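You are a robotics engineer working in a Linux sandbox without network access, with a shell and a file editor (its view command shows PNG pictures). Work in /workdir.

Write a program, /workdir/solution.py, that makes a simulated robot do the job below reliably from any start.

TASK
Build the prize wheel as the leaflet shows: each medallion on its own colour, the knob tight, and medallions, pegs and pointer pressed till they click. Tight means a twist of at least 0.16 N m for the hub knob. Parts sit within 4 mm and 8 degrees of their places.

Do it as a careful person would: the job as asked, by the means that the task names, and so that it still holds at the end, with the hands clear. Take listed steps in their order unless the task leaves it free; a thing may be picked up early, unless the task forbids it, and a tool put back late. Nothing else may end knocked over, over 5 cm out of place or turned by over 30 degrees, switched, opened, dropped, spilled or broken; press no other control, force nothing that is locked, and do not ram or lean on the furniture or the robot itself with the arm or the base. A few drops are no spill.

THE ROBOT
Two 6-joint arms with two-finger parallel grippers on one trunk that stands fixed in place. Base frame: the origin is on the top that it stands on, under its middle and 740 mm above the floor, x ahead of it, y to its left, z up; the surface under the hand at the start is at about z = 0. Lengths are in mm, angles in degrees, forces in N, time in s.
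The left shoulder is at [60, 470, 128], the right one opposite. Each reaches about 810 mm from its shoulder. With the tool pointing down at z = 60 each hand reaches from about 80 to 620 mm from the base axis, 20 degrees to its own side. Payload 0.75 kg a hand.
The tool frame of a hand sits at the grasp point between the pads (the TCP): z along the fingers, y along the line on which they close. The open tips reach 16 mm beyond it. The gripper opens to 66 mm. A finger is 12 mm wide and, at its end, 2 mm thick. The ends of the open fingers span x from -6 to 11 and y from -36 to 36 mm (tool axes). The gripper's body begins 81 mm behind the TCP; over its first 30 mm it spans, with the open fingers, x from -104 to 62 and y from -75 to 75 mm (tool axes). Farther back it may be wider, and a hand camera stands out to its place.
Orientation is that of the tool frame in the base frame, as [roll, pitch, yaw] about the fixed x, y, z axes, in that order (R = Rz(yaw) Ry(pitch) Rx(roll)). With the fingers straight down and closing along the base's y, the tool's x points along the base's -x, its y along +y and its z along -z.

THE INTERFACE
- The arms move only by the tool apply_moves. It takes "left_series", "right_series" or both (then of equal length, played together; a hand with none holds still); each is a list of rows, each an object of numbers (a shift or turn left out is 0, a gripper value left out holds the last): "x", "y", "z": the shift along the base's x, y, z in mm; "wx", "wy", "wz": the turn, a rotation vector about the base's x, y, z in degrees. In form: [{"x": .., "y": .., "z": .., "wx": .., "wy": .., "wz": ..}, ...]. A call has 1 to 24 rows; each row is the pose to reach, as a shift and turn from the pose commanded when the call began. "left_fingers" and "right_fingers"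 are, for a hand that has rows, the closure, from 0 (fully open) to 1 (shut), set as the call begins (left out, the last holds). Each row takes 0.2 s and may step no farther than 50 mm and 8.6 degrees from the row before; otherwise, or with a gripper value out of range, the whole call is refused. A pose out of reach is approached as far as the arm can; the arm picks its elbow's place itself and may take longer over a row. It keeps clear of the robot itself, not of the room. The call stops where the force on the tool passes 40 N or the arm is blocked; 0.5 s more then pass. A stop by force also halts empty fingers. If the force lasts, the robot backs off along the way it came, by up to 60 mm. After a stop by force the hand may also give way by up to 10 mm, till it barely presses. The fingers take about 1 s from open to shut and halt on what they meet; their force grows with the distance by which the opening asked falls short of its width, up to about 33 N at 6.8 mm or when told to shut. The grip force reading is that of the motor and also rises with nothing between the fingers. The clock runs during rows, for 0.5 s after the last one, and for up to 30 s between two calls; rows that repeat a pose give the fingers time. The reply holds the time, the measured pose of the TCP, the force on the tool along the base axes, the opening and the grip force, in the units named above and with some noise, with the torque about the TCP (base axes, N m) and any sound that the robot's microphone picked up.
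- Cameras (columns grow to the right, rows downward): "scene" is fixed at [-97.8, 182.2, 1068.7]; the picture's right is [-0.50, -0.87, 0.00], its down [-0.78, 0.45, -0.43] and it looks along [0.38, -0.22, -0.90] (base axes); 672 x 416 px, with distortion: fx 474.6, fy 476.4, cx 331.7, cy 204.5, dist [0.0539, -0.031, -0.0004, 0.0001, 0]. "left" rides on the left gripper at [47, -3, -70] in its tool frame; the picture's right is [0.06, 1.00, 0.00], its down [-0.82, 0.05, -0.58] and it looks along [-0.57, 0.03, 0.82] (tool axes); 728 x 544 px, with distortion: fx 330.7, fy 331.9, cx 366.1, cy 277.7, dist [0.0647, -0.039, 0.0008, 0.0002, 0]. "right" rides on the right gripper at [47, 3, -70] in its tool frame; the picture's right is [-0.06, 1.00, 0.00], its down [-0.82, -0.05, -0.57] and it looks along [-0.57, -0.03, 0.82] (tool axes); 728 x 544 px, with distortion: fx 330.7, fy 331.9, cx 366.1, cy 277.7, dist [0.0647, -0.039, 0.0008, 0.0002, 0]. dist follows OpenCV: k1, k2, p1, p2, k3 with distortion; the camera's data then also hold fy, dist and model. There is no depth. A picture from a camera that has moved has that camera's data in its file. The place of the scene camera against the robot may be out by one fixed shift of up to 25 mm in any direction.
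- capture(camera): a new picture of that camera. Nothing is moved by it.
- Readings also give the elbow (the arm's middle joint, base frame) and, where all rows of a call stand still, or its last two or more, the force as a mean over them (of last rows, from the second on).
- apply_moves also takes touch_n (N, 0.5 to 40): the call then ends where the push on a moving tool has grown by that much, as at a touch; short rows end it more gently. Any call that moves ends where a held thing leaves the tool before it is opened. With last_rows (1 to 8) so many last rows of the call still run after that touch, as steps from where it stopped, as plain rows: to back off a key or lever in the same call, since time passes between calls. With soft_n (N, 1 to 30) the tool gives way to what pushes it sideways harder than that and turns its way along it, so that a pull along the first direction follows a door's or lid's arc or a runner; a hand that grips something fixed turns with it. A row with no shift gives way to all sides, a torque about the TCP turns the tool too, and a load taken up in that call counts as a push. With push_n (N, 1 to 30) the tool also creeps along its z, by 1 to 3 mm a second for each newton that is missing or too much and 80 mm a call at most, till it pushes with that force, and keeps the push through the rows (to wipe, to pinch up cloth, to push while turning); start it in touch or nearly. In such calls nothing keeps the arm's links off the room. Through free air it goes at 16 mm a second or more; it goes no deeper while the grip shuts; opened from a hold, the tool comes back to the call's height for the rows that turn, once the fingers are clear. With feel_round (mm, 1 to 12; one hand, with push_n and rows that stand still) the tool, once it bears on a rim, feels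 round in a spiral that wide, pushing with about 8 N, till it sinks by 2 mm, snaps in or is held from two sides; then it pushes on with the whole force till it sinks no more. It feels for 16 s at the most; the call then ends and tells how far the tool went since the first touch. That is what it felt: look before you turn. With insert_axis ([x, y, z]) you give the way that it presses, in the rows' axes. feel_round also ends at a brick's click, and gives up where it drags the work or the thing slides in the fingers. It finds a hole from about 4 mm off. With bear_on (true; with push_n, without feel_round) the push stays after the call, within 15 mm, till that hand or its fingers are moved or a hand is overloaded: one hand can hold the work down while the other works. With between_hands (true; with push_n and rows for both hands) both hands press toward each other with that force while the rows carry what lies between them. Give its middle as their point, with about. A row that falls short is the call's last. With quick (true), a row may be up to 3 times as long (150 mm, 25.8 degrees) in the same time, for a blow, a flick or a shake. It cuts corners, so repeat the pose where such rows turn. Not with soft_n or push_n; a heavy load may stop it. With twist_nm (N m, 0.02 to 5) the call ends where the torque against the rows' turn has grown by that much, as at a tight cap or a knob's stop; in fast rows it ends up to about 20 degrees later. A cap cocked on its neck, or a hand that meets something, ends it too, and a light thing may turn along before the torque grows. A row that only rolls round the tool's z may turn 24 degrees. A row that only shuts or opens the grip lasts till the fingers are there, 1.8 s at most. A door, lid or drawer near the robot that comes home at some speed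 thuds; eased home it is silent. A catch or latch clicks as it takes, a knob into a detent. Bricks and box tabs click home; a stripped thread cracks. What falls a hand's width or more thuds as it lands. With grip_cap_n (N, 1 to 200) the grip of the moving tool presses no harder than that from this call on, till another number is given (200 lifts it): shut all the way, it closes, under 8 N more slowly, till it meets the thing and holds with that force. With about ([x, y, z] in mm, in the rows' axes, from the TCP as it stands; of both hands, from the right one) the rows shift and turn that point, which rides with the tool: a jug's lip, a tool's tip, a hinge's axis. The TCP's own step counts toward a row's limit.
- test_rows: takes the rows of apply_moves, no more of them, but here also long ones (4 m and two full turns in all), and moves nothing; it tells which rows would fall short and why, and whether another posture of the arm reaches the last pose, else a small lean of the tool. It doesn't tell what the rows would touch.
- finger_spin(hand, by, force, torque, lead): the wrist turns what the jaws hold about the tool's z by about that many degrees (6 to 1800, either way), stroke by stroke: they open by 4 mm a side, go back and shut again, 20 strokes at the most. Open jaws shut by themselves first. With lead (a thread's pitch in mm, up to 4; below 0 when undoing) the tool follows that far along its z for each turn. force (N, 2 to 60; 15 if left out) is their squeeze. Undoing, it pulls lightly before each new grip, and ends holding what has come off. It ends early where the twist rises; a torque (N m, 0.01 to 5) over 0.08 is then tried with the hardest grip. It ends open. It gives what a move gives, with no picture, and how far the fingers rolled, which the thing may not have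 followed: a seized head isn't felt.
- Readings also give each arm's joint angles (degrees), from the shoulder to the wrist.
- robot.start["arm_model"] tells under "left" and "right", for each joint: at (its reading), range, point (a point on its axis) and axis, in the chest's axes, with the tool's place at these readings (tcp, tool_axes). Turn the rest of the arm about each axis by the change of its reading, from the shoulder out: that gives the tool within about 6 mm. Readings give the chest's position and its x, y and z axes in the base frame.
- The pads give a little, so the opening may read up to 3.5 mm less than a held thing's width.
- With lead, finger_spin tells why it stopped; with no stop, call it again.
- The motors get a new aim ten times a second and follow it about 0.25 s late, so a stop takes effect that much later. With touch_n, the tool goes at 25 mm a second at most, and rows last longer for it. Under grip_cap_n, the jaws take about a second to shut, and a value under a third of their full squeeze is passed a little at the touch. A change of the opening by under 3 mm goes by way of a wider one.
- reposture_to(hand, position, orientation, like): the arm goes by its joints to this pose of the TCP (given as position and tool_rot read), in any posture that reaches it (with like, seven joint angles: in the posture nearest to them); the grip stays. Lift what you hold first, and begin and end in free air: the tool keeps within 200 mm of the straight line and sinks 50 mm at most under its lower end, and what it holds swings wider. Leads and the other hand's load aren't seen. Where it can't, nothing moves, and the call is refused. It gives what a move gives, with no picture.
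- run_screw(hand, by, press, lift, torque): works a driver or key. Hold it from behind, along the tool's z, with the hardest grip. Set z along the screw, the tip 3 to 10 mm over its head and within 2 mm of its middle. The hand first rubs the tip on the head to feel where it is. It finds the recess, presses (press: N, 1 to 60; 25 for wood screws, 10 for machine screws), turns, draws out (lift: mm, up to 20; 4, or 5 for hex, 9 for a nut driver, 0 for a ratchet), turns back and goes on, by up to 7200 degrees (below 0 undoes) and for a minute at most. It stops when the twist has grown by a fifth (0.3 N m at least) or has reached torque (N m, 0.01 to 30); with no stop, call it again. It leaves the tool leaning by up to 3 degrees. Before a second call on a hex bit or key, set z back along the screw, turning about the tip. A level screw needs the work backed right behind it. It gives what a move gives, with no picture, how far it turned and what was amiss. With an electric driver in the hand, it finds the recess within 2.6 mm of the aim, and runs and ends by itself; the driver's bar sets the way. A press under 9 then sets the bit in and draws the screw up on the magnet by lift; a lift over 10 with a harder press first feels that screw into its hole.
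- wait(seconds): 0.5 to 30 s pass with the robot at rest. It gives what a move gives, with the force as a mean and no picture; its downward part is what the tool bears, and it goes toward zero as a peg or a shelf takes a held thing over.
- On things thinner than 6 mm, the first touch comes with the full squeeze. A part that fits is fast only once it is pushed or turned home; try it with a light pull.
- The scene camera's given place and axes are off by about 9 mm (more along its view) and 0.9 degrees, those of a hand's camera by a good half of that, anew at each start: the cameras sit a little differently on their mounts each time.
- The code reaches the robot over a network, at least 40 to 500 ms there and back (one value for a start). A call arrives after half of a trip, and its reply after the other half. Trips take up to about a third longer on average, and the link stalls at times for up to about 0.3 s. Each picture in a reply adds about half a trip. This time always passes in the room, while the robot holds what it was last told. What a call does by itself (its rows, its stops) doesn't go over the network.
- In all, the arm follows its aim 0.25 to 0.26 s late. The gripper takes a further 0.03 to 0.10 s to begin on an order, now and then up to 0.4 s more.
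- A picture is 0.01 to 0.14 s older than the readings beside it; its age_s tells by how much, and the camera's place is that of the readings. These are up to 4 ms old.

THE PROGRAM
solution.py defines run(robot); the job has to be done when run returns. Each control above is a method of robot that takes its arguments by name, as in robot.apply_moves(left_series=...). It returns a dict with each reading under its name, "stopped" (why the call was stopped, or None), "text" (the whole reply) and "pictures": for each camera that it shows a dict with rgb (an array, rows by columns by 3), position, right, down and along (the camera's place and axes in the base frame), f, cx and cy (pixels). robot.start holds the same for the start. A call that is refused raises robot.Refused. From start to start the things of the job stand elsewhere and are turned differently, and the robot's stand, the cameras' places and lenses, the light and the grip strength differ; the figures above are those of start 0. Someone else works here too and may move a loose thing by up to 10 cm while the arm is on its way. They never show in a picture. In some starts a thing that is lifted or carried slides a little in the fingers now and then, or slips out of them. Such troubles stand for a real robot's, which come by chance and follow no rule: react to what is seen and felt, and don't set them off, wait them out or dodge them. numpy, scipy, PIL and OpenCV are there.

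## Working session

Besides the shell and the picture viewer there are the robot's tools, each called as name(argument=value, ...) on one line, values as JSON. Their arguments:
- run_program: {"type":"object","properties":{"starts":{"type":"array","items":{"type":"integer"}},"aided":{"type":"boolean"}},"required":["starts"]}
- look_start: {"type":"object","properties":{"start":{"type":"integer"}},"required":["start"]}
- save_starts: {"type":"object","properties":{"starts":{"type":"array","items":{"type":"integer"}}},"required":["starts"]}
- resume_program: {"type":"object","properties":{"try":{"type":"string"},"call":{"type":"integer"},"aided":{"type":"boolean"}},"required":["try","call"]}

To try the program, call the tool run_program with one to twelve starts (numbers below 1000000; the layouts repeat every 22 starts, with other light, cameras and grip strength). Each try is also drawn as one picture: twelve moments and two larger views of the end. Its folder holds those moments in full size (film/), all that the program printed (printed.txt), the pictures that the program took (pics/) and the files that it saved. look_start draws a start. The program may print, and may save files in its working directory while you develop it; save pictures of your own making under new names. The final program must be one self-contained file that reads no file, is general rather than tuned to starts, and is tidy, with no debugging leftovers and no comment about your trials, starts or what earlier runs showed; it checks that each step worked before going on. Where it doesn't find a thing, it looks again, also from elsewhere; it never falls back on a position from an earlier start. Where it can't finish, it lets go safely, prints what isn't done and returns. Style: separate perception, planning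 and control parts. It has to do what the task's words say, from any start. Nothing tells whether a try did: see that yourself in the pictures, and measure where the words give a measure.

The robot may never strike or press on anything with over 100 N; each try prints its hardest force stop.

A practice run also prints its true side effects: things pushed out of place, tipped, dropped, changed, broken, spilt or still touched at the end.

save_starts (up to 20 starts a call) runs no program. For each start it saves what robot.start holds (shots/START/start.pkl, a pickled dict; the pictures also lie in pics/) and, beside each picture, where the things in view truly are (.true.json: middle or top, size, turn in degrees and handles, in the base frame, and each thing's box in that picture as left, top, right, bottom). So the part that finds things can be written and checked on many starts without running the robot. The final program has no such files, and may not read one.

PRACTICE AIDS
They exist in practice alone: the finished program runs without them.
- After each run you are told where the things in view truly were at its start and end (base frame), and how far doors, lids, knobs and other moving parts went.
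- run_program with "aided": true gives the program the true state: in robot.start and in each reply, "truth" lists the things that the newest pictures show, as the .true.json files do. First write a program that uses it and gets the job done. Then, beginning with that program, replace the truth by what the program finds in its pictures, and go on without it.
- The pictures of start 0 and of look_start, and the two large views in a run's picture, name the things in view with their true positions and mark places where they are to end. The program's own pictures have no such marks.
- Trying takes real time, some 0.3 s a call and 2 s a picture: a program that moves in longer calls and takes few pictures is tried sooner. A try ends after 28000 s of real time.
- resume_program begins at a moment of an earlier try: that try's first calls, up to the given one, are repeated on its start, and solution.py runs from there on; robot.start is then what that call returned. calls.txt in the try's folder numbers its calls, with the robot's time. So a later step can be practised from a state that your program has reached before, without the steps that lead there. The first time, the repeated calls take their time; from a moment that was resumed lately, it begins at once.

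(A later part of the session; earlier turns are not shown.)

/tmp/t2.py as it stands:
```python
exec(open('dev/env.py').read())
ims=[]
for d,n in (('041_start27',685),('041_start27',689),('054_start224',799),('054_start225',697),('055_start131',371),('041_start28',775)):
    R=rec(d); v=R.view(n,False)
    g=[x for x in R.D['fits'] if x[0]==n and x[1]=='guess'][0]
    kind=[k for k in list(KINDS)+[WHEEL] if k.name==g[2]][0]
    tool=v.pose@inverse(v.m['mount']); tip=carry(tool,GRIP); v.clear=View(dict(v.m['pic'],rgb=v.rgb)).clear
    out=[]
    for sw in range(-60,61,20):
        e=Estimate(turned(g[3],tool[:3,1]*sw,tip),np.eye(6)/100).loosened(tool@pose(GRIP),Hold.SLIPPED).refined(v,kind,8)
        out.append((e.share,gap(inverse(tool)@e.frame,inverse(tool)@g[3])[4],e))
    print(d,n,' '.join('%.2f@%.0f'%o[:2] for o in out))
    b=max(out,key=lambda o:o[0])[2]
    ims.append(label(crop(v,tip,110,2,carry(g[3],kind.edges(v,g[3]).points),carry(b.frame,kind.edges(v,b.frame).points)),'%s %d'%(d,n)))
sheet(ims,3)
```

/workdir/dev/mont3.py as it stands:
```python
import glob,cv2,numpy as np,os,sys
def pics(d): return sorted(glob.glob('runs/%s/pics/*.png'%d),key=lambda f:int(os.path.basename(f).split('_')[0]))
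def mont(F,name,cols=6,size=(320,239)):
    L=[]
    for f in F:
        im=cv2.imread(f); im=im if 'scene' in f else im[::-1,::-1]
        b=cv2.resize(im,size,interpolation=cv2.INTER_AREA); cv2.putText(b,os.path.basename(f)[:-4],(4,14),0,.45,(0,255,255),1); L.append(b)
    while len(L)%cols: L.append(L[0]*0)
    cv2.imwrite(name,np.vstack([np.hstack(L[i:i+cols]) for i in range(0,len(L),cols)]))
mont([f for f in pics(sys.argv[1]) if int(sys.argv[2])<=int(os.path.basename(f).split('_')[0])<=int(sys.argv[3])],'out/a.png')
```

```bash
cd /workdir; cat src/i_job.py
```

```text
# =============================================================================================
# Control, second part: the job.
# =============================================================================================

class Job:
    PATIENCE = 12  # setbacks that are borne for one part
    REFITS = 6  # how often a part may have to be fitted anew
    TIGHT = .28  # N m beyond the wrist's own friction; .16 are asked
    THREAD = 1.25  # mm that the knob sinks in one turn

    def __init__(self, robot):
        self.robot, self.seeds = robot, itertools.count()
        self.faults = (Setback, robot.Refused, ValueError, cv2.error)  # the last two: a fit broke down
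        self.arms = [Arm(robot, "left"), Arm(robot, "right")]
        self.bench = self.scene = self.before = self.hold = None
        self.tight = self.aligned = False

    # ----- Getting about -----

    def travel(self, arm, joints, **options):
        """Takes an arm to a posture, with the other one out of its way."""
        for other in self.arms:
            if other is not arm and joints is not arm.rest:
                self.park(other)
        if self.hold and self.hold.arm is arm:
            arm.travel(joints, self.bench.space([self.hold.part]), self.hold.load)
            self.check_hold()
        else:
            arm.travel(joints, self.bench.space(), **options)

    def park(self, *arms):
        for arm in arms:
            if not arm.parked:
                self.travel(arm, arm.rest)

    def reach(self, arm, tool, **options):
        self.travel(arm, arm.posture(tool), **options)
        arm.settle(tool)

    def check_hold(self, leg=None):
        if not self.hold.firm:
            raise Setback(f"the {self.hold.part.shape.name} is not in the hand")
        if leg and not self.hold.suits(leg.give):
            raise Setback(f"the {self.hold.part.shape.name} has swivelled in the hand")

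    # ----- Looking -----

    def look(self, arm):
        view = arm.look()
        if self.hold and self.hold.arm is arm:
            self.check_hold()
            self.hold.sight(arm.mask(view) if self.hold.part.shape is WHEEL else view)
        return arm.mask(view)

    def overview(self):
        view = View(balanced(self.robot.capture(camera="scene")["pictures"]["scene"]))
        view.rig = self.scene = self.scene or SceneRig(view)
        view.pose = self.scene.camera(None)
        for arm in self.arms:
            for limb in arm.linkage.limbs(arm.joints):
                view.hide_solid(limb)
        trace("look", None, view)  # DEV
        return view

    def visit(self, arm, postures):
        """Pictures from each of the postures."""
        for joints in tour(arm.joints, postures):
            self.reach(arm, arm.linkage.tool(joints), opening=WIDE_OPEN)
            yield arm.look()

    def sweep(self, area, on_top):
        """Each arm with its pictures of its share of an area; of the base too if `on_top`."""
        space, cells = self.bench.space(), self.bench.floor(area.cells(25).reshape(-1, 3))
        cells = cells[(space.distance(cells + 75 * UP) > 15) & ((cells[:, 2] < 5) | on_top)] + 10 * UP
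        nearer = np.argmin(length(cells[:, None] - self.bench.shoulders), 1)
        for index, arm in sorted(enumerate(self.arms), key=lambda pair: pair[1].parked):
            if np.mean(nearer == index) > .12:
                for view in self.visit(arm, cover(arm.rig, cells[nearer == index], space, next(self.seeds))):
                    yield arm, view

    def orient(self):
        """Calibrates the cameras and arms on the large things, and finds the small parts."""
        def learn(arm, view):
            if arm not in seated and calibration.sight_fingers(view, arm.opening):
                seated.append(arm)
            views.append(arm.mask(view))
            calibration.sight_pieces(view, 520)
            for thing, piece in zip(bench.large, calibration.pieces):
                bench.move(thing, piece.frame)

        calibration, seated, views, self.scene = Calibration(), [], [], None
        for arm in self.arms:
            arm.follow(joint_line(arm.linkage, arm.joints, arm.rest))
            arm.rig = calibration.add(HandRig(arm.linkage, arm.rig.given))
        before = self.overview()
        calibration.add(before.rig)
        calibration.sight_pieces(before)
        bench = self.bench = Bench([Thing(piece.shape, piece.guess) for piece in calibration.pieces],
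                                   np.array([arm.linkage.shoulder for arm in self.arms]))
        for arm, beside in zip(self.arms, (bench.wheel, bench.tray)):
            for distances, count in (((340, 400), 1), ((200, 300), 3)):
                postures = [joints for thing in (beside, bench.base) for joints in vantages(
                    arm.rig, [thing.frame[:3, 3]], bench.space(), distances, count, next(self.seeds))]
                for view in self.visit(arm, postures):
                    learn(arm, view)
        for arm, view in self.sweep(bench.scatter, False):
            learn(arm, view)
        for view in [before, *views]:
            view.pose = view.rig.camera(view.joints)
        if not all(piece.found for piece in calibration.pieces[:3]):
            raise Absence("not all of the kit is to be seen")
        moved = bench.review(before) + self.review()
        if any(piece.found and thing in moved for thing, piece in zip(bench.large, calibration.pieces)):
            raise Setback("something was moved during the calibration")
        self.take_stock(views, bench.scatter)

    def review(self):
        """Checks from above that the large things lie where they did. Returns those that don't."""
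        self.park(*self.arms)
        return self.bench.review(self.overview(), self.hold and self.hold.part)

    def take_stock(self, views, area):
        """Notes the parts that pictures of an area show, and looks again at the doubtful ones."""
        bench, known = self.bench, self.bench.candidates
        bench.take_stock(views, area)
        for part in bench.parts:
            if part.score < SURE and part not in known and part in bench.parts:
                spot = bench.floor(part.middle[None])[0]
                views = self.inspect(spot)
                bench.candidates.remove(part)
                if not bench.adopt(views, part.shape, spot):
                    bench.candidates.append(part)
                    bench.take_stock(views, Area(spot, 80, 80))

    def survey(self, area):
        self.take_stock([arm.mask(view) for arm, view in self.sweep(area, True)], area)

    def find(self, seats):
        """The part to fit next, looked for ever more widely if none is known."""
        def rank(part):
            way = min(length(seat.frame[:3, 3] - part.middle) for seat in seats if seat.kind is part.shape)
            return part.frame[2, 2] < .9, way

        for least, area in ((.55, self.bench.scatter), (.42, self.bench.table), (0, None)):
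            parts = [part for part in self.bench.parts
                     if part.score > least and any(seat.kind is part.shape for seat in seats)]
            if parts:
                return min(parts, key=rank)
            if area:
                self.survey(area)
        raise Absence(f"no {seats[0].kind.name} is to be seen")

    def inspect(self, spot, distance=150):
        """Pictures of a spot from several sides, by the nearer hand and from as near as may be."""
        space = self.bench.space()
        arms = sorted(self.arms, key=lambda arm: length(spot - arm.linkage.shoulder))
        for way, arm in itertools.product((distance, distance + 80), arms):
            postures = all_round(arm.rig, spot + 10 * UP, space, (way, way + 80), next(self.seeds))
            trace("inspect", spot.round(), len(postures))  # DEV
            if len(postures) > 2:
                return [arm.mask(view) for view in self.visit(arm, postures)]
        return []

    def seek(self, thing):
        """Looks for the base or the wheel, from above and then from near."""
        self.review()
        self.bench.relocate(self.inspect(thing.frame[:3, 3], 260), thing)

    def miss(self, part, spot):
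        """Looks for a part that has got away near a spot: first where the table looks changed."""
        bench, spot = self.bench, self.bench.floor(spot[None])[0]
        if part is bench.wheel:
            part.frame = level(spot, heading(part.frame[:, 0]))
            return self.seek(part)
        bench.candidates.remove(part)
        bench.refuted += [part] * int(part.score < SURE)
        if part.score > .55:
            self.review()
            changed = changes(self.before, self.overview(), bench.floor_map(bench.table))
            leads = [lead for lead in filter(bench.is_open, changed) if length((lead - part.middle)[:2]) > 15]
            if not any(bench.adopt(self.inspect(lead), part.shape, lead) for lead in leads[:3] + [spot]):
                self.survey(Area(spot, 150, 150))

    # ----- Handling -----

    def pick(self, part, grasp):
        arm, kind = grasp.arm, part.shape
        self.reach(arm, lifted(arm.linkage, grasp.tool, HOVER), opening=grasp.opening)
        floor = carry(part.frame, kind.corners)[:, 2].min()
        estimate, planned = examined(self.look(arm), part), replace(part)
        if not estimate:
            self.miss(part, part.middle)
            raise Setback(f"the {kind.name} is not where it was seen")
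        for attempt in range(3):
            part.frame = estimate.frame
            goal = brought(grasp.tool, planned.frame, part.frame, kind)
            if length(part.middle - planned.middle) > 7 or length(gap(goal, grasp.tool)[3:]) > 14:
                raise Surprise(f"the {kind.name} lies otherwise than it seemed to")
            standoff = max(5.5 - lowest(grasp.tool, grasp.opening) + floor, 0)
            poised = shifted(goal, UP * standoff)
            if attempt and length((arm.tip - carry(poised, GRIP)) * [1, 1, .5]) < 1.5:
                break
            if not attempt:
                arm.glide(shifted(poised, 2 * UP), 9)
            arm.settle(poised, 1)
            estimate = estimate.loosened(arm.tool, WOBBLE).refined(self.look(arm), kind)
            trace("closer", part, estimate)  # DEV
            if estimate.share < .15:
                raise Setback(f"the {kind.name} is not between the fingers")
        for tolerance in (2, 2.5):
            if abs(arm.tip[2] - carry(goal, GRIP)[2]) > tolerance:
                arm.sink(arm.tip[2] - carry(goal, GRIP)[2], 1.5, 3)
                arm.relax()
        arm.grip()
        self.hold = Hold(part, grasp, inverse(arm.tool) @ estimate.frame)
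        self.check_hold()
        arm.rise(HOVER)
        self.check_hold()

    def set_down(self, leg):
        """Sets the held part on a free spot; just as it hangs, if the hand cannot right it."""
        hold, arm, goal = self.hold, self.hold.arm, leg.give.tool
        overhang = 0 if hold.suits(leg.give) else 25
        self.reach(arm, shifted(goal, UP * (HOVER + overhang)))
        self.look(arm)
        if not overhang:
            self.check_hold(leg)
            goal = hold.bringing(goal, leg.stop.frame)
        arm.glide(arm.over(goal, STANDOFF + overhang + 2), 9)
        arm.settle(arm.over(goal, STANDOFF + overhang), 2)
        arm.sink(arm.tip[2] - carry(goal, GRIP)[2] + 2.5, 1, STANDOFF - 3)
        self.let_go(leg.give.opening)
        hold.part.frame = brought(hold.part.frame, hold.part.frame, leg.stop.frame, hold.part.shape)

    def let_go(self, opening):
        hold, arm = self.hold, self.hold.arm
        self.check_hold()
        hold.part.frame, self.hold = arm.tool @ hold.frame, None
        arm.release(opening)
        arm.rise(HOVER)

    def sight_seat(self, arm, seat, tolerance=15):
        """Looks at a seat, notes where its holder lies, and returns the seat's estimate."""
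        expected = seat.expected()
        target = seat.sighted(self.look(arm), expected)
        if not target.share:
            self.seek(seat.holder)
            raise Setback(f"the seat of the {seat.kind.name} is not to be seen")
        self.bench.move(seat.holder, target.frame @ inverse(seat.place))
        if length(gap(target.frame, expected.frame)[:3]) > tolerance:
            raise Setback(f"the seat of the {seat.kind.name} has moved")
        return target

    def line_up(self, leg, target, bias):
        """Poises the held part over its seat. Returns the seat's estimate and the tool's pose
        with the part home."""
        seat, hold, arm = leg.stop.seat, self.hold, self.hold.arm
        for attempt in range(4):
            self.check_hold(leg)
            home = hold.bringing(leg.give.tool, shifted(target.frame, bias))
            poised = arm.over(shifted(home, UP * seat.entry), seat.lead + STANDOFF)
            way = carry(poised, hold.frame[:3, 3]) - carry(arm.tool, hold.frame[:3, 3])
            trace("line_up", hold, target, way)  # DEV
            if attempt == 3 or length(way * [1, 1, .2]) < 1 and length(gap(poised, arm.tool)[3:]) < 3:
                return target, home
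            if length(way) > 6 or length(gap(poised, arm.tool)[3:]) > 3:
                arm.glide(shifted(poised, 3 * UP), 10)
            arm.settle(poised, .75, hold.frame[:3, 3])
            target = seat.sighted(self.look(arm), target)

    def insert(self, leg, target):
        """Puts the held part in its seat."""
        seat, part, arm = leg.stop.seat, self.hold.part, self.hold.arm
        finish = self.press if seat.clicks else self.screw if seat.kind is KNOB else self.slide
        for attempt, aside in enumerate((0, 0, 1.3, -1.3)):
            target, home = self.line_up(leg, target, unit(arm.tool[:3, 0] * [1, 1, 0]) * aside)
            height = carry(home, GRIP)[2]
            if finish(arm, seat, home, arm.tip[2] - height - seat.entry, attempt):
                self.let_go(leg.give.opening)
                if finish == self.slide:
                    self.confirm(arm, part, target)
                return self.bench.fill(seat, part)
            arm.relax()
            arm.rise(height + seat.entry + seat.lead + STANDOFF + 10 - arm.tip[2])
            arm.settle(arm.tool)
            target = seat.sighted(self.look(arm), target.loosened(seat.holder.frame, 1.5, 1.5, .1, .1, .1, 2))
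        raise Setback(f"the {seat.kind.name} does not go in")

    def press(self, arm, seat, home, air, attempt):
        """Presses a part into its seat. Tells if it clicked, or at least stands upright in there.
        A peg would stand just as deep beside its socket, so it has to click."""
        clicks = arm.clicks
        left = arm.sink(air + seat.entry + 6, 6 + attempt, air - 2)
        if arm.clicks == clicks and left < 6 + seat.entry / 3 and seat.kind is PEG:
            arm.sink(max(left, 2), 12)
        if arm.clicks > clicks or left > 6 + seat.entry / 3 or seat.kind is PEG:
            return arm.clicks > clicks
        arm.relax()
        self.look(arm)
        return (arm.tool @ self.hold.frame)[2, 2] > .99

    @staticmethod
    def slide(arm, seat, home, air, attempt):
        """Starts a part gently on its pin and, if it goes on, lowers it all the way."""
        if arm.sink(air + 8, 3 + attempt, air - seat.lead - 2) > 3:
            return False
        arm.glide(shifted(home, 4 * UP), 5)
        arm.sink(max(arm.tip[2] - carry(home, GRIP)[2], 0) + 1.5, 2.5)
        return True

    def screw(self, arm, seat, home, air, attempt):
        """Starts the knob on its thread. Tells if it then holds against a light pull."""
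        return (arm.sink(air + 5, 2.5, air - 2) > 1
                and self.stroke(arm, carry(arm.tool, self.hold.frame[:3, 3]))
                and arm.sink(-9, 2.5) > 3)

    def stroke(self, arm, axis):
        """Turns the knob clockwise about its axis. Tells if it ran freely all the way."""
        tool, turns = arm.tool, np.linspace(0, STROKE / 2 - arm.joints[5], 47)[1:]
        path = [shifted(turned(tool, -UP * turn, axis), -UP * self.THREAD * turn / 360) for turn in turns]
        return arm.follow(map(arm.posture, path), twist_nm=.2)

    def confirm(self, arm, part, target):
        """Makes sure with a picture that a part lies on its seat."""
        turn = heading(part.frame[:, 0]) - heading(target.frame[:, 0])
        guess = target.at(level((0, 0, 0), turn)).loosened(target.frame, 2, 2, 2, 1, 1, 3)
        seen = guess.refined(self.look(arm), part.shape, 10)
        trace("confirm", part, seen, guess)  # DEV
        if seen.share < .25 or length(gap(seen.frame, guess.frame)[:3]) > 4.5:
            self.miss(part, part.middle)
            raise Setback(f"the {part.shape.name} does not lie on its seat")
        if part is self.bench.wheel:
            part.frame = level([*seen.frame[:2, 3], 34], heading(seen.frame[:, 0]))

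    # ----- Work on the fitted parts -----

    def tighten(self, seat):
        """Turns the knob, stroke by stroke, till it withstands a fresh grip too."""
        def grasp():
            return shifted(tool, (knob.frame[:3, 3] - carry(tool, GRIP)) * [1, 1, 0])

        arm, tool = wrench(self.arms, seat)
        opening, free, idle = 2 * KNOB.radius + 22, True, []
        self.reach(arm, shifted(tool, 25 * UP), opening=opening)
        knob = self.sight_seat(arm, seat).at(pose(3 * UP)).loosened(seat.frame, 0, 0, 3, 0, 0, 0)
        arm.glide(shifted(grasp(), 3 * UP), 9)
        for _ in range(14):
            for _ in range(3):
                arm.settle(grasp(), 1)
                seen = knob.loosened(knob.frame, 2, 2, 1, .3, .3, .1).refined(self.look(arm), KNOB)
                trace("knob", round(seen.share, 2), seen.frame[:3, 3], arm.tip)  # DEV
                knob = seen if seen.share > .3 else knob
                if length(gap(grasp(), arm.tool)[:2]) < 1.5:
                    break
            arm.grip()
            if not arm.holds(2 * KNOB.radius):
                arm.release(opening)
                if seen.share < .3:
                    return self.undo(seat)
                raise Setback("the knob slid out of the fingers")
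            if not free and self.withstands(arm, np.median(idle)):
                self.tight = True
                arm.play([arm.command] * 4, opening=opening)
                arm.rise(HOVER)
                return True
            free = self.stroke(arm, knob.frame[:3, 3])
            knob = replace(knob, frame=shifted(knob.frame, (arm.tip - knob.frame[:3, 3]) * [1, 1, 0]))
            arm.release(opening)
            arm.spin(arm.posture(grasp())[5] - arm.joints[5] - 2)
            idle.append(abs(arm.torque))
        raise Setback("the knob does not get tight")

    def withstands(self, arm, idle):
        """Twists the knob on a little at a time. Tells if the twist rose to that of a tight knob."""
        for _ in range(15):
            arm.spin(2)
            if arm.torque - idle > self.TIGHT:
                print(f"the knob is twisted tight with {arm.torque - idle:.2f} N m")
                return True
        return False

    @property
    def unclicked(self):
        """How many of the fitted parts, by the sounds so far, have still to click home."""
        return (sum(seat.filled and seat.clicks for seat in self.bench.seats)
                - sum(arm.clicks for arm in self.arms))

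    def push_home(self, seat, force):
        """Presses on a fitted part with the shut fingers."""
        arm, tool = thumb(self.bench.space(), self.arms, seat)
        before = seat.frame
        self.reach(arm, shifted(tool, UP * HOVER), opening=FORK)
        tool = shifted(tool, gap(self.sight_seat(arm, seat).frame, before)[:3])
        arm.glide(arm.over(tool, STANDOFF + 6), 9, opening=0)
        arm.settle(arm.over(tool, STANDOFF + 3), 1)
        air = arm.tip[2] - carry(tool, GRIP)[2]
        arm.sink(air + 7, force, air - 3)
        arm.relax()
        arm.rise(HOVER)

    def secure(self, seat):
        """Presses the part in a seat, and then its neighbours, till no click is missing."""
        fitted = sorted((other for other in self.bench.seats if other.filled and other.clicks),
                        key=lambda other: length(gap(other.frame, seat.frame)[:3]))
        for other, force in [(seat, 10)] + [(other, 15) for other in fitted[:3]]:
            if self.unclicked > 0:
                self.push_home(other, force)
        return self.unclicked <= 0 or self.undo(seat)

    def check_aim(self, seat):
        """Measures from several sides how the pointer stands, and has it refitted if it is askew."""
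        turns = []
        for view in self.inspect(carry(seat.frame, UP * POINTER.height)):
            target = seat.sighted(view, seat.expected())
            seen = target.loosened(target.frame, .5, .5, 1, .5, .5, 6).refined(view, POINTER, 12)
            trace("aim", round(target.share, 2), round(seen.share, 2), gap(seen.frame, target.frame))  # DEV
            if seen.share > .5:
                turns.append(gap(seen.frame, target.frame)[5])
        trace("pointer", heading(seat.frame[:, 0]))  # DEV
        if not turns:
            raise Absence("the pointer is not to be seen on its post")
        print(f"the pointer is {abs(np.median(turns)):.1f} degrees off its place")
        return abs(np.median(turns)) < 6 or self.undo(seat)

    def undo(self, seat):
        """Counts a part that cannot be made fast as loose again, to be fitted anew."""
        print(f"the {seat.kind.name} has to be fitted anew")
        self.recover()
        self.bench.empty(seat)
        return True

    def turn_wheel(self, turn):
        """Turns the wheel by a medallion, with the open fingers as a fork; a long turn only in part."""
        wheel, before = self.bench.wheel, heading(self.bench.wheel.frame[:, 0])
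        free = [arm for arm in self.arms if not self.hold or arm is not self.hold.arm]
        arm, seat, place, share = fork(self.bench, free, turn)
        self.reach(arm, shifted(wheel.frame @ place, UP * HOVER), opening=FORK)
        self.sight_seat(arm, seat)
        turn = share * (turn + wrap(before - heading(wheel.frame[:, 0])))
        arm.glide(shifted(wheel.frame @ place, 2 * UP), 9)
        arm.settle(wheel.frame @ place, 2)
        angles = np.linspace(0, turn + 2.5 * np.sign(turn), int(abs(turn) / 6) + 4)
        path = [arm.posture(wheel.frame @ level((0, 0, 0), angle) @ place) for angle in angles]
        wheel.frame = wheel.frame @ level((0, 0, 0), turn)
        arm.follow(path, opening=31)
        arm.release(FORK)
        arm.rise(HOVER)
        self.sight_seat(arm, seat)
        self.secure(seat)

    # ----- The sequence -----

    def carry_on(self, part, seats, setbacks):
        """Brings a part one leg nearer to a seat, or into it."""
        if not self.hold:
            self.bench.disentangle(part)
        leg, turn = Planner(self.bench, self.arms, part, seats, self.hold, setbacks).next_leg()
        trace("leg", part, leg, turn)  # DEV
        if turn:
            return self.turn_wheel(turn)
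        arm, seat, target = leg.give.arm, leg.stop.seat, None
        if not self.hold:  # against this picture, a part that gets away will stand out
            self.park(*self.arms)
            self.before = self.overview()
        if seat and part.shape is WHEEL:  # once in the hand, the wheel hides the axle
            target = seat.expected()
            if not self.hold:
                self.reach(arm, lookout(leg.give.tool, seat))
                target = self.sight_seat(arm, seat)
        if not self.hold:
            self.pick(part, leg.take)
        if seat:
            self.reach(arm, lookout(leg.give.tool, seat))
            if target:
                self.look(arm)
            self.insert(leg, target or self.sight_seat(arm, seat))
        else:
            self.set_down(leg)

    def recover(self):
        """Brings the hands clear after a setback, and looks for a part that has got away."""
        lost = self.hold if self.hold and not self.hold.firm else None
        if lost:
            lost.arm.release(max(lost.grasp.opening, lost.arm.opening + 8))
        for arm in self.arms:
            height = 100 + (self.hold.part.shape.pinch if self.hold else 0)
            if arm.tip[2] < height:
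                arm.relax()
                arm.rise(height - arm.tip[2])
        if lost:
            self.hold = None
            self.miss(lost.part, lost.arm.tip)

    def persist(self, action):
        """Repeats an action, which is told the number of setbacks so far, till it says it is done."""
        setbacks = troubled = 0
        for _ in range(3 * self.PATIENCE):
            try:
                if troubled:
                    self.recover()
                troubled = False
                if action(int(setbacks)):
                    return
            except self.faults as setback:
                print("setback:", setback)
                trace("setback", setback)  # DEV
                setbacks, troubled = setbacks + getattr(setback, "weight", 1), True
                if setbacks >= self.PATIENCE:
                    break
        raise Setback("too many setbacks")

    def fit_one(self, seats):
        """Fills one of the seats."""
        def advance(setbacks):
            nonlocal part, since
            if part in self.bench.candidates and setbacks > since + 2 and not self.hold:
                self.miss(part, part.middle)
            if part not in self.bench.candidates:
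                part, since = self.find(seats), setbacks
            self.carry_on(part, [seat for seat in seats if seat.kind is part.shape], setbacks)
            return any(seat.filled for seat in seats)

        part, since = None, 0
        self.persist(advance)
        seat = next(seat for seat in seats if seat.filled)
        if seat.kind is KNOB:
            self.persist(lambda setbacks: self.tighten(seat))
            self.persist(lambda setbacks: self.review() or True)  # the wheel may have turned along
        if seat.clicks:
            self.persist(lambda setbacks: self.secure(seat))
        if seat.kind is POINTER and seat.filled:
            self.persist(lambda setbacks: self.check_aim(seat))

    def home(self, tolerance):
        """Turns the wheel's red sector to the pointer's post, as the leaflet shows it. Where a turn
        falls a little short, the next one allows for that. Tells if the wheel got there."""
        allowance = 0
        for _ in range(4):
            turn = self.bench.skew
            if abs(turn) <= tolerance:
                break
            self.turn_wheel(turn + allowance)
            allowance = allowance + .6 * self.bench.skew if 0 < self.bench.skew * np.sign(turn) < 12 else 0
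        return abs(self.bench.skew) <= 6

    def build(self):
        self.persist(lambda setbacks: self.orient() or True)
        for _ in range(len(self.bench.seats) + self.REFITS):
            empty = self.bench.due
            if not empty:
                break
            trace("checkpoint", self, empty)  # DEV
            if empty[0].kind is SPACER:
                self.persist(lambda setbacks: self.home(2.5))
            self.fit_one(empty)
        self.persist(lambda setbacks: self.review() or True)
        self.persist(lambda setbacks: self.home(6))
        self.aligned = True

    def withdraw(self):
        """Sets down whatever is still in a hand, and brings both hands clear."""
        if self.hold:
            self.set_down(Planner(self.bench, self.arms, self.hold.part, [], self.hold, 0).refuge())
        if self.bench:
            self.park(*self.arms)
        return True

    def arrears(self):
        """What is not done."""
        if not self.bench:
            return ["the kit was not found, so nothing is built"]
        return ([f"a {seat.kind.name} is not fitted" for seat in self.bench.seats if not seat.filled]
                + ["the knob is not tight"] * (not self.tight)
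                + ["a part has not clicked home"] * max(self.unclicked, 0)
                + ["the wheel and the pointer are not lined up"] * (not self.aligned))


def run(robot):
    job = Job(robot)
    for task in (job.build, job.recover, lambda: job.persist(lambda setbacks: job.withdraw())):
        try:
            task()
        except job.faults as setback:
            print("gave up:", setback)
    for arrear in job.arrears():
        print("not done:", arrear)
    if not job.arrears():
        print("the prize wheel is built")
```

```bash
cd /workdir; cat src/g_planning.py; cat dev/t2.py; cat dev/x5.py dev/build.sh dev/final.sh
```

```text
# =============================================================================================
# Planning, first part: paths and viewpoints.
# =============================================================================================

FINGER_BALLS = 144  # the first rows of `hand_body`


@lru_cache
def hand_body(opening):
    """Balls that stand for the fingers, the gripper with its cameras, and the wrist."""
    balls = []
    for back in (0, 4, 9, 15, 22, 30, 40, 52, 68):
        half, inner = 5 + .366 * min(back, 60), opening / 2 + .1 * back
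        outer = opening / 2 + 2 + .455 * min(back, 60)
        section = [(x * half, inner) for x in (-1, -.5, 0, .5, 1)]
        section += [(x * (5 + .2 * back), outer) for x in (-1, 0, 1)]
        balls += [(PAD + x, y * side, TIP - back, back / 20) for x, y in section for side in (1, -1)]
    balls += [(*p, 7) for p in grid((-35, -10, 15), np.linspace(-72, 72, 7), -84)]
    balls += [(*p, 7) for p in grid((38, 59), np.linspace(-72, 72, 7), -84)]
    balls += [(*p, 7) for p in grid((-108, -72), (-25, 0, 25), -84)]
    balls += [(*p, 7) for p in grid((-108, 59), (-40, 0, 40), -125)]
    return np.array(balls + [(47, 0, -72, 14), (0, 0, -150, 45), (0, 0, -200, 50)])


def line(start, goal, stride, turn=5.0):
    """Evenly spaced poses on the straight way from one pose to another."""
    way = gap(goal, start)
    count = int(np.ceil(max(length(way[:3]) / stride, length(way[3:]) / turn, 1)))
    return [pose(start[:3, 3] + way[:3] * share, rot(way[3:] * share) @ start[:3, :3])
            for share in np.arange(1, count + 1) / count]


def joint_line(linkage, start, goal, stride=42.0, turn=7.0):
    speeds = np.array([linkage.jacobian(joints) @ (goal - start)
                       for joints in np.linspace(start, goal, 3)])
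    count = max(length(speeds[:, :3]).max() / stride, length(speeds[:, 3:]).max() / turn,
                np.abs(goal - start).max() / (1.7 * turn), 1)
    return list(np.linspace(start, goal, int(np.ceil(count)) + 1)[1:])


def raised(linkage, joints, height):
    """The joints with the tool at least so high, drawn back where the arm is too short."""
    tool = linkage.tool(joints)
    rise = max(height - tool[2, 3], 0)
    upright = linkage.solve(shifted(tool, UP * rise), 4)
    if upright is not None and np.abs(upright - joints).max() < 45:
        return upright
    return joints - np.array([0, 1, .3, 0, 0, 0]) * rise / 11


def route(linkage, start, goal, space, body):
    """A path of joint angles that passes over the obstacles, no higher than it must."""
    def through(stops, *pace):
        return [joints for a, b in zip(stops, stops[1:]) if np.abs(a - b).max() > 1e-3
                for joints in joint_line(linkage, a, b, *pace)] or [goal]

    def spare(joints):
        tool = linkage.tool(joints)
        wanted = min(22, *(room - 2 + .2 * length(tool[:3, 3] - end) for end, room in ends))
        return space.clearance(tool, body) - wanted

    ends = [(tool[:3, 3], space.clearance(tool, body)) for tool in map(linkage.tool, (start, goal))]
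    options = []
    for height in (0, 80, 110, 150, 200, 260):
        stops = [start, raised(linkage, start, height), raised(linkage, goal, height), goal]
        folded = np.r_[(start[0] + goal[0]) / 2, REST[1:5], (start[5] + goal[5]) / 2]
        for stops in [stops] + [stops[:2] + [folded] + stops[2:]] * (height > 150):
            options.append((min(map(spare, through(stops, 18))), through(stops)))
            if options[-1][0] >= 0:
                return options[-1][1]
    return max(options, key=lambda option: option[0])[1]


def shortfall(value, wanted, scale):
    return (max(wanted - value, 0) / scale) ** 2


def excess(value, limit, scale):
    return shortfall(limit, value, scale)


def leeway(linkage, tool):
    """How far a commanded pose is from those that the robot refuses as too near its own foot."""
    balls = np.array([(x, y * side, z, radius) for side in (1, -1) for x, y, z, radius in (
        (3, 20, 5, 16), (0, 23, -49, 36), (0, 45, -114, 48), (50, 0, -80, 18), (-80, 0, -105, 30))])
    centres = carry(tool, balls[:, :3]) - linkage.shoulder
    aside, up = length(centres[:, :2]), centres[:, 2]
    return np.min(np.minimum(np.hypot(aside - 50, up + 71) - 64, np.hypot(aside, up) - 50) - balls[:, 3])


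def strain(rig, tool):
    """How awkward a pose is: forearm rolled, hand spun far, wrist or elbow nearly straight, the
    arm far out or close to the trunk, or the hand close to the arm's foot."""
    linkage = rig.linkage
    joints = linkage.solve(tool, 6)
    if joints is None or joints[4] < 12:
        return np.inf
    reach = length((tool[:3, 3] - linkage.shoulder)[:2])
    ahead, aside, _ = -linkage.shoulder @ rot([0, 0, joints[0]])
    cost = ((joints[3] / 120) ** 2 + (joints[5] / 350) ** 2 + shortfall(joints[4], 30, 20)
            + shortfall(joints[2], 45, 30) + excess(reach, 570, 150)
            + shortfall(np.hypot(aside, max(ahead - reach - 50, 0)), 150, 30))
    if reach < 260:
        cost += shortfall(leeway(linkage, linkage.tool(rig.order(joints))), 10, 5)
    return cost


def lifted(linkage, tool, height):
    """A pose so much higher, and drawn away from the arm's foot if that is near. It lies in the
    plane between the fingers, so that these neither hide nor brush what stays behind."""
    outward = (tool[:3, 3] - linkage.shoulder) * [1, 1, 0]
    shift = UP * height + unit(outward) * np.clip(165 - length(outward), 0, abs(height) / 2)
    return shifted(tool, shift - tool[:3, 1] * (shift @ tool[:3, 1]))


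def vantages(rig, targets, space, distances, count, seed):
    """Random postures, well clear of everything, from which the camera sees some target."""
    chance, body, found = np.random.default_rng(seed), hand_body(WIDE_OPEN), []
    sight = rig.mount[:3, :3] @ unit(np.array([0, -.38, 1]))
    for target in chance.choice(targets, 8 * count):
        yaw = heading(target - rig.linkage.shoulder)
        axes = (hand_axes(yaw, chance.uniform(-22, 28)) @ rot([chance.normal(0, 8), 0, 0])
                @ rot([0, 0, chance.normal(0, 45)]))
        reach = rig.mount[:3, 3] + sight * chance.uniform(*distances)
        tool = pose(target - axes @ reach, axes)
        wrist = carry(tool, [0, 0, -rig.linkage.hand]) - rig.linkage.shoulder
        if length(wrist[:2]) > 160 and strain(rig, tool) < .35 and space.clearance(tool, body) > 45:
            found.append(rig.linkage.solve(tool))
        if len(found) == count:
            break
    return found


def all_round(rig, spot, space, distances, seed):
    """Up to four postures that show a spot freely, from sides as different as can be."""
    postures, chosen = vantages(rig, [spot], space, distances, 60, seed), []
    sights = [unit((rig.linkage.tool(joints) @ rig.mount)[:3, 3] - spot) for joints in postures]
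    hidden = [space.distance(spot + np.outer(range(15, 120, 8), sight)).min() < 4 for sight in sights]
    for _ in postures[:4]:
        alike = [max((sight @ sights[index] for index in chosen), default=sight[2]) for sight in sights]
        chosen.append(np.argmin(np.add(alike, np.multiply(hidden, .3))))
    return [postures[index] for index in chosen]


def in_picture(camera, points):
    """Which points a hand camera at this pose has in view, past its open fingers."""
    x, y, depth = carry(inverse(camera), points).T
    x, y = np.abs(x) / np.maximum(depth, 1), y / np.maximum(depth, 1)
    return (y > -.68) & (y < .45) & np.where(y < -.3, x < .9, x < .3 + .25 * y)


def cover(rig, cells, space, seed):
    """Few postures whose pictures show each cell of the table twice, from near and apart."""
    postures = vantages(rig, cells, space, (200, 290), 250, seed)
    cameras = [rig.linkage.tool(joints) @ rig.mount for joints in postures]
    sights = np.array([camera[:3, 3] - cells for camera in cameras]).reshape(-1, len(cells), 3)
    useful = (length(sights) < 350) & (unit(sights)[..., 2] > .55)
    useful &= np.array([in_picture(camera, cells) for camera in cameras], bool).reshape(useful.shape)
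    needed, chosen = np.full(len(cells), 2), []
    while postures and np.max(useful @ needed) > len(cells) / 60:
        best = np.argmax(useful @ needed)
        chosen.append(postures[best])
        needed = np.maximum(needed - useful[best], 0)
        useful &= ~(useful[best] & (np.sum(unit(sights) * unit(sights[best]), -1) > .96))
    return chosen


def tour(start, postures):
    """The postures in an order that keeps the ways short."""
    left = list(postures)
    while left:
        start = left.pop(int(np.argmin([length(joints - start) for joints in left])))
        yield start


# =============================================================================================
# Planning, second part: grasps, and the way of a part to its seat.
# =============================================================================================

HOVER = 45  # how far above a grasp the hand first looks at the part
STANDOFF = 7  # how far above a seat's entry a part is lined up
STROKE = 300  # degrees that the hand turns the knob at a time
FORK = 42  # the opening with which the fingers pass over a medallion


class Key(NamedTuple):
    """How a hand holds a part. A twist to its two ends, or a shift aside from its usual pinch, is a
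    makeshift that gets a lying peg out of a cramped spot."""
    side: str
    pitch: float
    spin: float
    twist: float
    aside: float

    def width(self, kind):
        return kind.height if self.twist else 2 * kind.radius

    def pinch(self, kind):
        return UP * (kind.height / 2 if self.twist else kind.pinch)


@dataclass
class Grasp:
    """A pose of a hand at a part."""
    cost: float
    arm: object
    key: Key
    tool: np.ndarray
    opening: float


def brought(tool, frame, target, kind):
    """Where a tool goes when its part goes from a frame to a target; round parts aren't spun."""
    if kind is POINTER:
        return target @ inverse(frame) @ tool
    tilted = turned(tool, swing(frame[:3, 2], target[:3, 2]), frame[:3, 3])
    return shifted(tilted, target[:3, 3] - frame[:3, 3])


def lookout(tool, seat):
    """The pose from which the camera sees a seat past the part that `tool` would set in it."""
    above = shifted(tool, UP * (seat.entry + seat.lead + STANDOFF))
    return above @ pose((seat.kind.radius + 12) * np.array([-.5, 0, -1.3]))


def lowest(tool, opening):
    return carry(tool, hand_body(round(opening))[:16, :3])[:, 2].min()


def crowding(tool, width, space, wariness):
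    """The cost of the neighbours' nearness to a hand at a part, and the opening that suits."""
    tips = grid([PAD - 5, PAD + 5], np.outer([1, -1], np.arange(-4, 12) + width / 2).ravel(), TIP)
    span = np.abs(tips[space.distance(carry(tool, tips)) < 0, 1]).min(initial=np.inf)  # of their free way
    options, room = [], space.clearance(tool, hand_body(round(width)), 4)
    for spare in (7, 13, 22):
        opening = round(min(width + spare, WIDE_OPEN))
        room = min(room, span - opening / 2 - 2, space.clearance(tool, hand_body(opening)[:FINGER_BALLS], 4))
        nearness = wariness * shortfall(room, 6, 4) + min(shortfall(room, 0, 1.2), 4)
        options.append((shortfall(spare, 22, 25) + nearness, opening))
    return min(options)


class Stop:
    """A pose in which a part rests or is seated, with the best grasp of each key there."""

    MAKESHIFTS = [(0, -8), (0, 8), (90, -4), (90, 0), (90, 4)]
    ATTITUDES = [(pitch, spin, twist, aside, hand_axes(spin, pitch) @ rot(UP * twist))
                 for twist, aside in [(0, 0), *MAKESHIFTS]
                 for pitch in ((-90, 90) if twist or aside else range(-180, 180, 10))
                 for spin in range(0, 360, 15)]

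    def __init__(self, planner, frame, seat=None, wariness=1, offsets=(0,)):
        self.frame, self.seat, self.grasps = frame, seat, {}
        self.onward = 0 if seat else np.inf
        options = sorted(self.reachable(planner), key=lambda option: option[0])
        for (cost, arm, key, tool), across in itertools.product(options, offsets):
            limit = self.grasps[key].cost if key in self.grasps else planner.limit * wariness
            cost, tool = cost + (across / 3.5) ** 2, shifted(tool, tool[:3, 1] * [across, across, 0])
            if cost < limit:
                above = lookout(tool, seat) if seat else lifted(arm.linkage, tool, HOVER)
                crowded, opening = crowding(tool, key.width(planner.kind), planner.space, wariness)
                cost += crowded + strain(arm.rig, above) / 2
                if cost < limit:
                    self.grasps[key] = Grasp(cost, arm, key, tool, opening)

    def reachable(self, planner):
        kind, seat = planner.kind, self.seat
        floor = carry(self.frame, kind.corners)[:, 2].min()
        for pitch, spin, twist, aside, axes in self.ATTITUDES:
            _, roll, steepness = -self.frame[2, :3] @ axes
            makeshift = twist / 180 + abs(aside) / 12
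            unfit = seat and kind is KNOB and pitch or makeshift and kind is not PEG
            if steepness < .6 or abs(roll) > .52 or unfit:
                continue
            key = Key("", pitch, spin * (kind is POINTER), twist, aside)
            tool = self.frame @ pose(key.pinch(kind), axes) @ pose([aside, 0, 0] - GRIP)
            tool = shifted(tool, UP * max(floor + 1.5 - lowest(tool, key.width(kind) + 7), 0))
            cost = 1.5 * (1 - steepness) + makeshift
            cost += (50 if kind is PEG else 3) * roll ** 2  # the higher finger soon misses a thin peg
            if seat:
                cost = ((pitch - seat.lean) / 45) ** 2 + excess(abs(pitch), 30, 6)
            if kind is POINTER:
                cost += (wrap(spin - 180) / 400) ** 2
            for arm in planner.arms:
                total = cost + strain(arm.rig, tool) / 2 + planner.whim(arm, pitch, spin)
                if total < np.inf and seat and kind is KNOB:
                    total += shortfall(-arm.linkage.solve(tool)[5], 140, 60)
                yield total, arm, key._replace(side=arm.side), tool


@dataclass
class Leg:
    """One carry of a part: how it is taken, and how and where it is set down."""
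    cost: float
    take: Grasp = None
    give: Grasp = None
    stop: Stop = None


class Planner:
    """Finds a part's way to a seat. Where no one grasp suits both ends, the part is set down
    between, to be grasped anew or by the other hand. After setbacks it tries other grasps."""

    def __init__(self, bench, arms, part, seats, hold, setbacks):
        self.bench, self.arms, self.part, self.seats, self.hold = bench, arms, part, seats, hold
        self.kind, self.space = part.shape, bench.space([part])
        self.whims = np.random.default_rng(setbacks).uniform(0, .25 * min(setbacks, 6), (2, 60))
        self.limit = 6 + 4 * setbacks  # the cost of a grasp that is too awkward to try
        self.start = {hold.key: hold.grasp} if hold else self.origin(1.3 + setbacks / 2).grasps
        self.detour = (2 if self.kind is PEG else 1.3) - (.7 * setbacks if hold else 0)

    def origin(self, wariness):
        """The stop where the part is now. A lying peg rolls, so the hand may keep to one side of it."""
        frame = self.part.frame
        if self.kind is PEG and abs(frame[2, 2]) < .3:
            return Stop(self, frame @ level((0, 0, 0), heading(frame[2])), None, wariness, (0, 2, -2, 4, -4))
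        return Stop(self, frame, None, wariness)

    def whim(self, arm, pitch, spin):
        return self.whims[self.arms.index(arm), [pitch // 10 + 18, spin // 15 + 36]].sum()

    @staticmethod
    def cheapest(grasps, stops):
        legs = (Leg(take.cost + stop.grasps[key].cost + stop.onward, take, stop.grasps[key], stop)
                for stop in stops for key, take in grasps.items() if key in stop.grasps)
        return min(legs, key=lambda leg: leg.cost, default=Leg(np.inf))

    def goals(self):
        """The seats as stops, each with the turn of the wheel that it needs first."""
        wheel = self.bench.wheel
        present = wheel.frame
        goals = {Stop(self, seat.frame, seat): 0 for seat in self.seats}
        if self.bench.handles and self.seats[0].holder is wheel:
            for shoulder in self.bench.shoulders:
                facing = heading(carry(inverse(present), shoulder))
                turn, seat = min(((wrap(facing - heading(seat.place[:, 3])), seat) for seat in self.seats),
                                 key=lambda option: abs(option[0]))
                wheel.frame = present @ level((0, 0, 0), turn)
                self.space = self.bench.space([self.part])
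                stop = Stop(self, seat.frame, seat)
                goals[stop], stop.onward = turn, .4
        wheel.frame = present
        self.space = self.bench.space([self.part])
        return goals

    def spots(self):
        """Free and level spots: one handy for each arm, and two for both."""
        spots = self.bench.floor(grid(range(110, 500, 15), range(-450, 260, 15)))
        spots = spots[(spots[:, 2] < 5) | (spots[:, 2] < 25) & (self.kind is not PEG)]
        room = np.zeros(len(spots))
        for radius in range(0, 65, 5):
            free = room == radius
            ring = (spots[free, None] + spokes(16) * radius + 4 * UP).reshape(-1, 3)
            even = np.abs(self.space.distance(ring) - 4) < 1 + 99 * (radius > self.kind.radius + 12)
            room[free] += 5 * even.reshape(-1, 16).all(1)
        cramped = np.maximum(self.kind.radius + 40 - room, 0) ** 2 / 2
        reaches = length((spots[:, None] - self.bench.shoulders)[..., :2]).T
        aims = [*np.abs(reaches - 430), *(np.max(reaches.T + bias, 1) for bias in ((40, 0), (0, 40)))]
        return spots[sorted({np.argmin(aim + cramped) for aim in aims})]

    def stages(self):
        if self.kind is WHEEL:  # there is room for it only where it was taken
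            return [Stop(self, self.part.frame)]
        poses = [(yaw, 0) for yaw in range(0, 360, 45 if self.kind is POINTER else 360)]
        if min((abs(key.pitch) for key in self.start), default=0) > 30:
            poses += [(yaw, 90) for yaw in range(0, 360, 30)]
        frames = [resting(self.kind, spot, *attitude) for spot in self.spots() for attitude in poses]
        return [Stop(self, frame) for frame in frames
                if self.space.distance(carry(frame, self.kind.corners) + 2 * UP, 5).min() > 7]

    def next_leg(self):
        """The first carry of the cheapest way, and the turn of the wheel that it needs first."""
        goals = self.goals()
        leg = self.cheapest(self.start, goals)
        if leg.cost > self.detour + .2:
            stages = self.stages()
            for stage in stages * 3:
                stage.onward = max(self.detour, .1) + self.cheapest(stage.grasps, [*goals, *stages]).cost
            leg = self.cheapest(self.start, stages if self.detour < 0 else [*goals, *stages])
        if leg.cost < np.inf:
            return leg, goals.get(leg.stop, 0)
        if self.hold:
            return self.refuge(), 0
        raise Setback(f"no hand can take the {self.kind.name} to its seat")

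    def refuge(self):
        """The carry that sets the held part down on a free spot, as nearly righted as may be."""
        options = [(give.cost + np.abs(wrap(np.subtract(give.key[1:], self.hold.key[1:]))).sum(), give, stage)
                   for stage in self.stages() for give in stage.grasps.values() if give.arm is self.hold.arm]
        return Leg(0, self.hold.grasp, *easiest(options, f"set the {self.kind.name} down"))


def easiest(options, purpose):
    """The rest of the option that begins with the least cost."""
    cost, *rest = min(options, key=lambda option: option[0], default=[np.inf])
    if cost == np.inf:
        raise Setback(f"no hand can {purpose}")
    return rest


def wrench(arms, seat):
    """An arm, and the pose in which it holds the fitted knob with a whole stroke before it."""
    options = []
    for arm in arms:
        yaw = heading(seat.frame[:3, 3] - arm.linkage.shoulder) + STROKE / 2
        tool = pose(carry(seat.frame, UP * (KNOB.pinch + 1)), hand_axes(yaw)) @ pose(-GRIP)
        options.append((strain(arm.rig, shifted(tool, 25 * UP)), arm, tool))
    return easiest(options, "turn the knob")


def thumb(space, arms, seat):
    """An arm, and the pose in which its shut fingers rest on the middle of a fitted part."""
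    options, top = [], carry(seat.frame, UP * seat.kind.height)
    for arm, lean in itertools.product(arms, range(0, 50, 10)):
        axes = hand_axes(heading(top - arm.linkage.shoulder), lean)
        tool = pose(top, axes) @ pose([-PAD - min(lean, 4), 0, -TIP])
        room = space.clearance(shifted(tool, 6 * UP), hand_body(0))
        cost = strain(arm.rig, shifted(tool, UP * HOVER)) + (lean / 45) ** 2 + shortfall(room, 5, 2)
        options.append((cost, arm, tool))
    return easiest(options, f"press on the {seat.kind.name}")


def fork(bench, arms, turn):
    """An arm, a medallion's seat, the pose in the wheel's frame in which the open fingers
    straddle that medallion, and the share of a turn through which they can lead it."""
    options = []
    for arm, seat, spin, lean, share in itertools.product(arms, bench.handles, (0, 180), (0, 20),
                                                          (1, .6, .3)):
        axes = hand_axes(heading(seat.place[:, 3]) + spin, lean)
        place = seat.place @ pose(18 * UP, axes) @ pose(-GRIP)
        tools = [bench.wheel.frame @ level(UP * rise, angle) @ place for rise in (0, HOVER)
                 for angle in np.sign(turn) * np.linspace(-4, share * abs(turn) + 8, 9)]
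        cost = max(strain(arm.rig, tool) for tool in tools)
        if cost < 3 and np.ptp([arm.linkage.solve(tool)[5] for tool in tools]) < 250:
            options.append((cost + .3 * (spin == 0) + 1 / share, arm, seat, place, share))
    return easiest(options, "turn the wheel")
exec(open('dev/env.py').read()); exec(open('dev/ck.py').read())
job,n=load('054_start225',815); b=job.bench
print([(k.name,k.radius) for k in KINDS+[WHEEL]])
part=[p for p in b.parts if p.shape is PEG][0]; seats=b.due
T=b.tray.frame
f0=part.frame
def lay(x,y,yaw,z=4): return resting(PEG,carry(T,[x,y,z]),heading(T[:,0])+yaw,90)
for name,f in [('orig',f0),('rim',lay(0,-104,90)),('c2',lay(135,95,180)),('c3',lay(134,95,180)),('c4',lay(133,95,180)),('L12',lay(130,91,0)),('L12+2',lay(132,91,0)),('L12-2',lay(128,91,0)),('L12 touch',lay(135,91,0)),('corner',lay(125,105,90)),('outside',lay(0,-118,90,0))]:
    part.frame=f; b.disentangle(part); print(name,gap(part.frame,f)[:3])
    P=Planner(b,job.arms,part,seats,None,0); F={}
    for k,g in sorted(P.start.items(),key=lambda kg:kg[1].cost): F.setdefault((k.twist,abs(k.aside)),'%.1f@%d'%(g.cost,k.pitch))
    print('    ',F)
    for s in (0,1,2,4):
        t=time.time()
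        try:
            l,turn=Planner(b,job.arms,part,seats,None,s).next_leg()
            print('    ',s,'%.1f take %.1f'%(l.cost,l.take.cost),tuple(l.take.key),l.take.opening,'roll %.2f y %.0f'%(l.take.tool[2,1],carry(inverse(l.take.tool),part.middle)[1]),carry(inverse(T)@l.take.tool,GRIP).round(),'seat' if l.stop.seat else 'stage %.0f'%l.stop.frame[2,2],l.stop.frame[:3,3].round(),'%.1fs'%(time.time()-t))
        except Setback as e: print('    ',s,e)
MAXSB=12
#!/bin/sh
cd /workdir; cat src/*.py dev/hook.py "$@" > solution.py; python3 -c "import solution"
#!/bin/sh
cd /workdir; cat src/*.py | grep -v '# DEV' > solution.py; python3 -c "import solution"; grep -n 'trace\|DEV' solution.py; wc -l solution.py
```

```bash
cd /workdir; python3 dev/mont3.py 063_start2222 100 345; cp out/a.png out/a1.png; cat runs/063_start2222/pics/325_*.json; grep -n "class View" -A45 src/d_vision.py | head -120
```

```text
{"position": [84.9, 54.0, 137.7], "right": [0.0074, 1.0, 0.0063], "down": [0.843, -0.0096, 0.5379], "along": [0.5379, 0.0013, -0.843], "f": 330.7, "cx": 366.1, "cy": 277.7, "fy": 331.9, "dist": [0.0647, -0.039, 0.0008, 0.0002, 0], "model": "radial", "age_s": 0.056}27:class View:
28-    """A picture freed of distortion, with the pose of its camera."""
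29-
30-    def __init__(self, picture):
31-        self.focal = np.array([picture["f"], picture.get("fy", picture["f"])])
32-        self.centre = np.array([picture["cx"], picture["cy"]])
33-        matrix = np.r_[np.c_[np.diag(self.focal), self.centre], [[0, 0, 1]]]
34-        rows, columns = picture["rgb"].shape[:2]
35-        u, v = cv2.initUndistortRectifyMap(matrix, np.array(picture.get("dist", np.zeros(5))),
36-                                           None, matrix, (columns, rows), cv2.CV_32FC1)
37-        self.rgb = cv2.remap(picture["rgb"], u, v, cv2.INTER_CUBIC, None, cv2.BORDER_REPLICATE)
38-        self.clear = ((u > 2) & (v > 2) & (u < columns - 3) & (v < rows - 3)).astype(np.uint8)
39-        axes = np.array([picture["right"], picture["down"], picture["along"]]).T
40-        self.pose = pose(picture["position"], Rotation.from_matrix(axes).as_matrix())
41-        self.rig = self.joints = None
42-
43-    @property
44-    def eye(self):
45-        return self.pose[:3, 3]
46-
47-    def project(self, points, camera=None):
48-        local = carry(inverse(self.pose if camera is None else camera), points)
49-        return local[..., :2] / np.maximum(local[..., 2:], 1) * self.focal + self.centre
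50-
51-    def shows(self, pixels):
52-        inside = np.clip(pixels, 0, np.array(self.clear.shape[::-1]) - 1)
53-        u, v = np.moveaxis(np.round(inside).astype(int), -1, 0)
54-        return (self.clear[v, u] > 0) & np.all(inside == pixels, -1)
55-
56-    def hide(self, outline, margin):
57-        corners = [np.clip(self.project(outline), -9000, 9000).astype(np.int32)]
58-        cv2.fillPoly(self.clear, corners, 0)
59-        cv2.polylines(self.clear, corners, True, 0, 2 * margin)
60-
61-    def hide_solid(self, corners):
62-        self.hide(silhouette(corners, self.eye, unit(corners.mean(0) - self.eye), 40)[0], 2)
63-
64-    def colour(self, points):
65-        pixels = self.project(points)
66-        seen = sample(self.rgb, pixels)[self.shows(pixels)]
67-        return np.median(seen, 0) if len(seen) else np.zeros(3)
68-
69-    @cached_property
70-    def wood(self):
71-        """The tone of the table, which serves as white balance."""
72-        tones = tone(self.rgb[::4, ::4][self.clear[::4, ::4] > 0])
```

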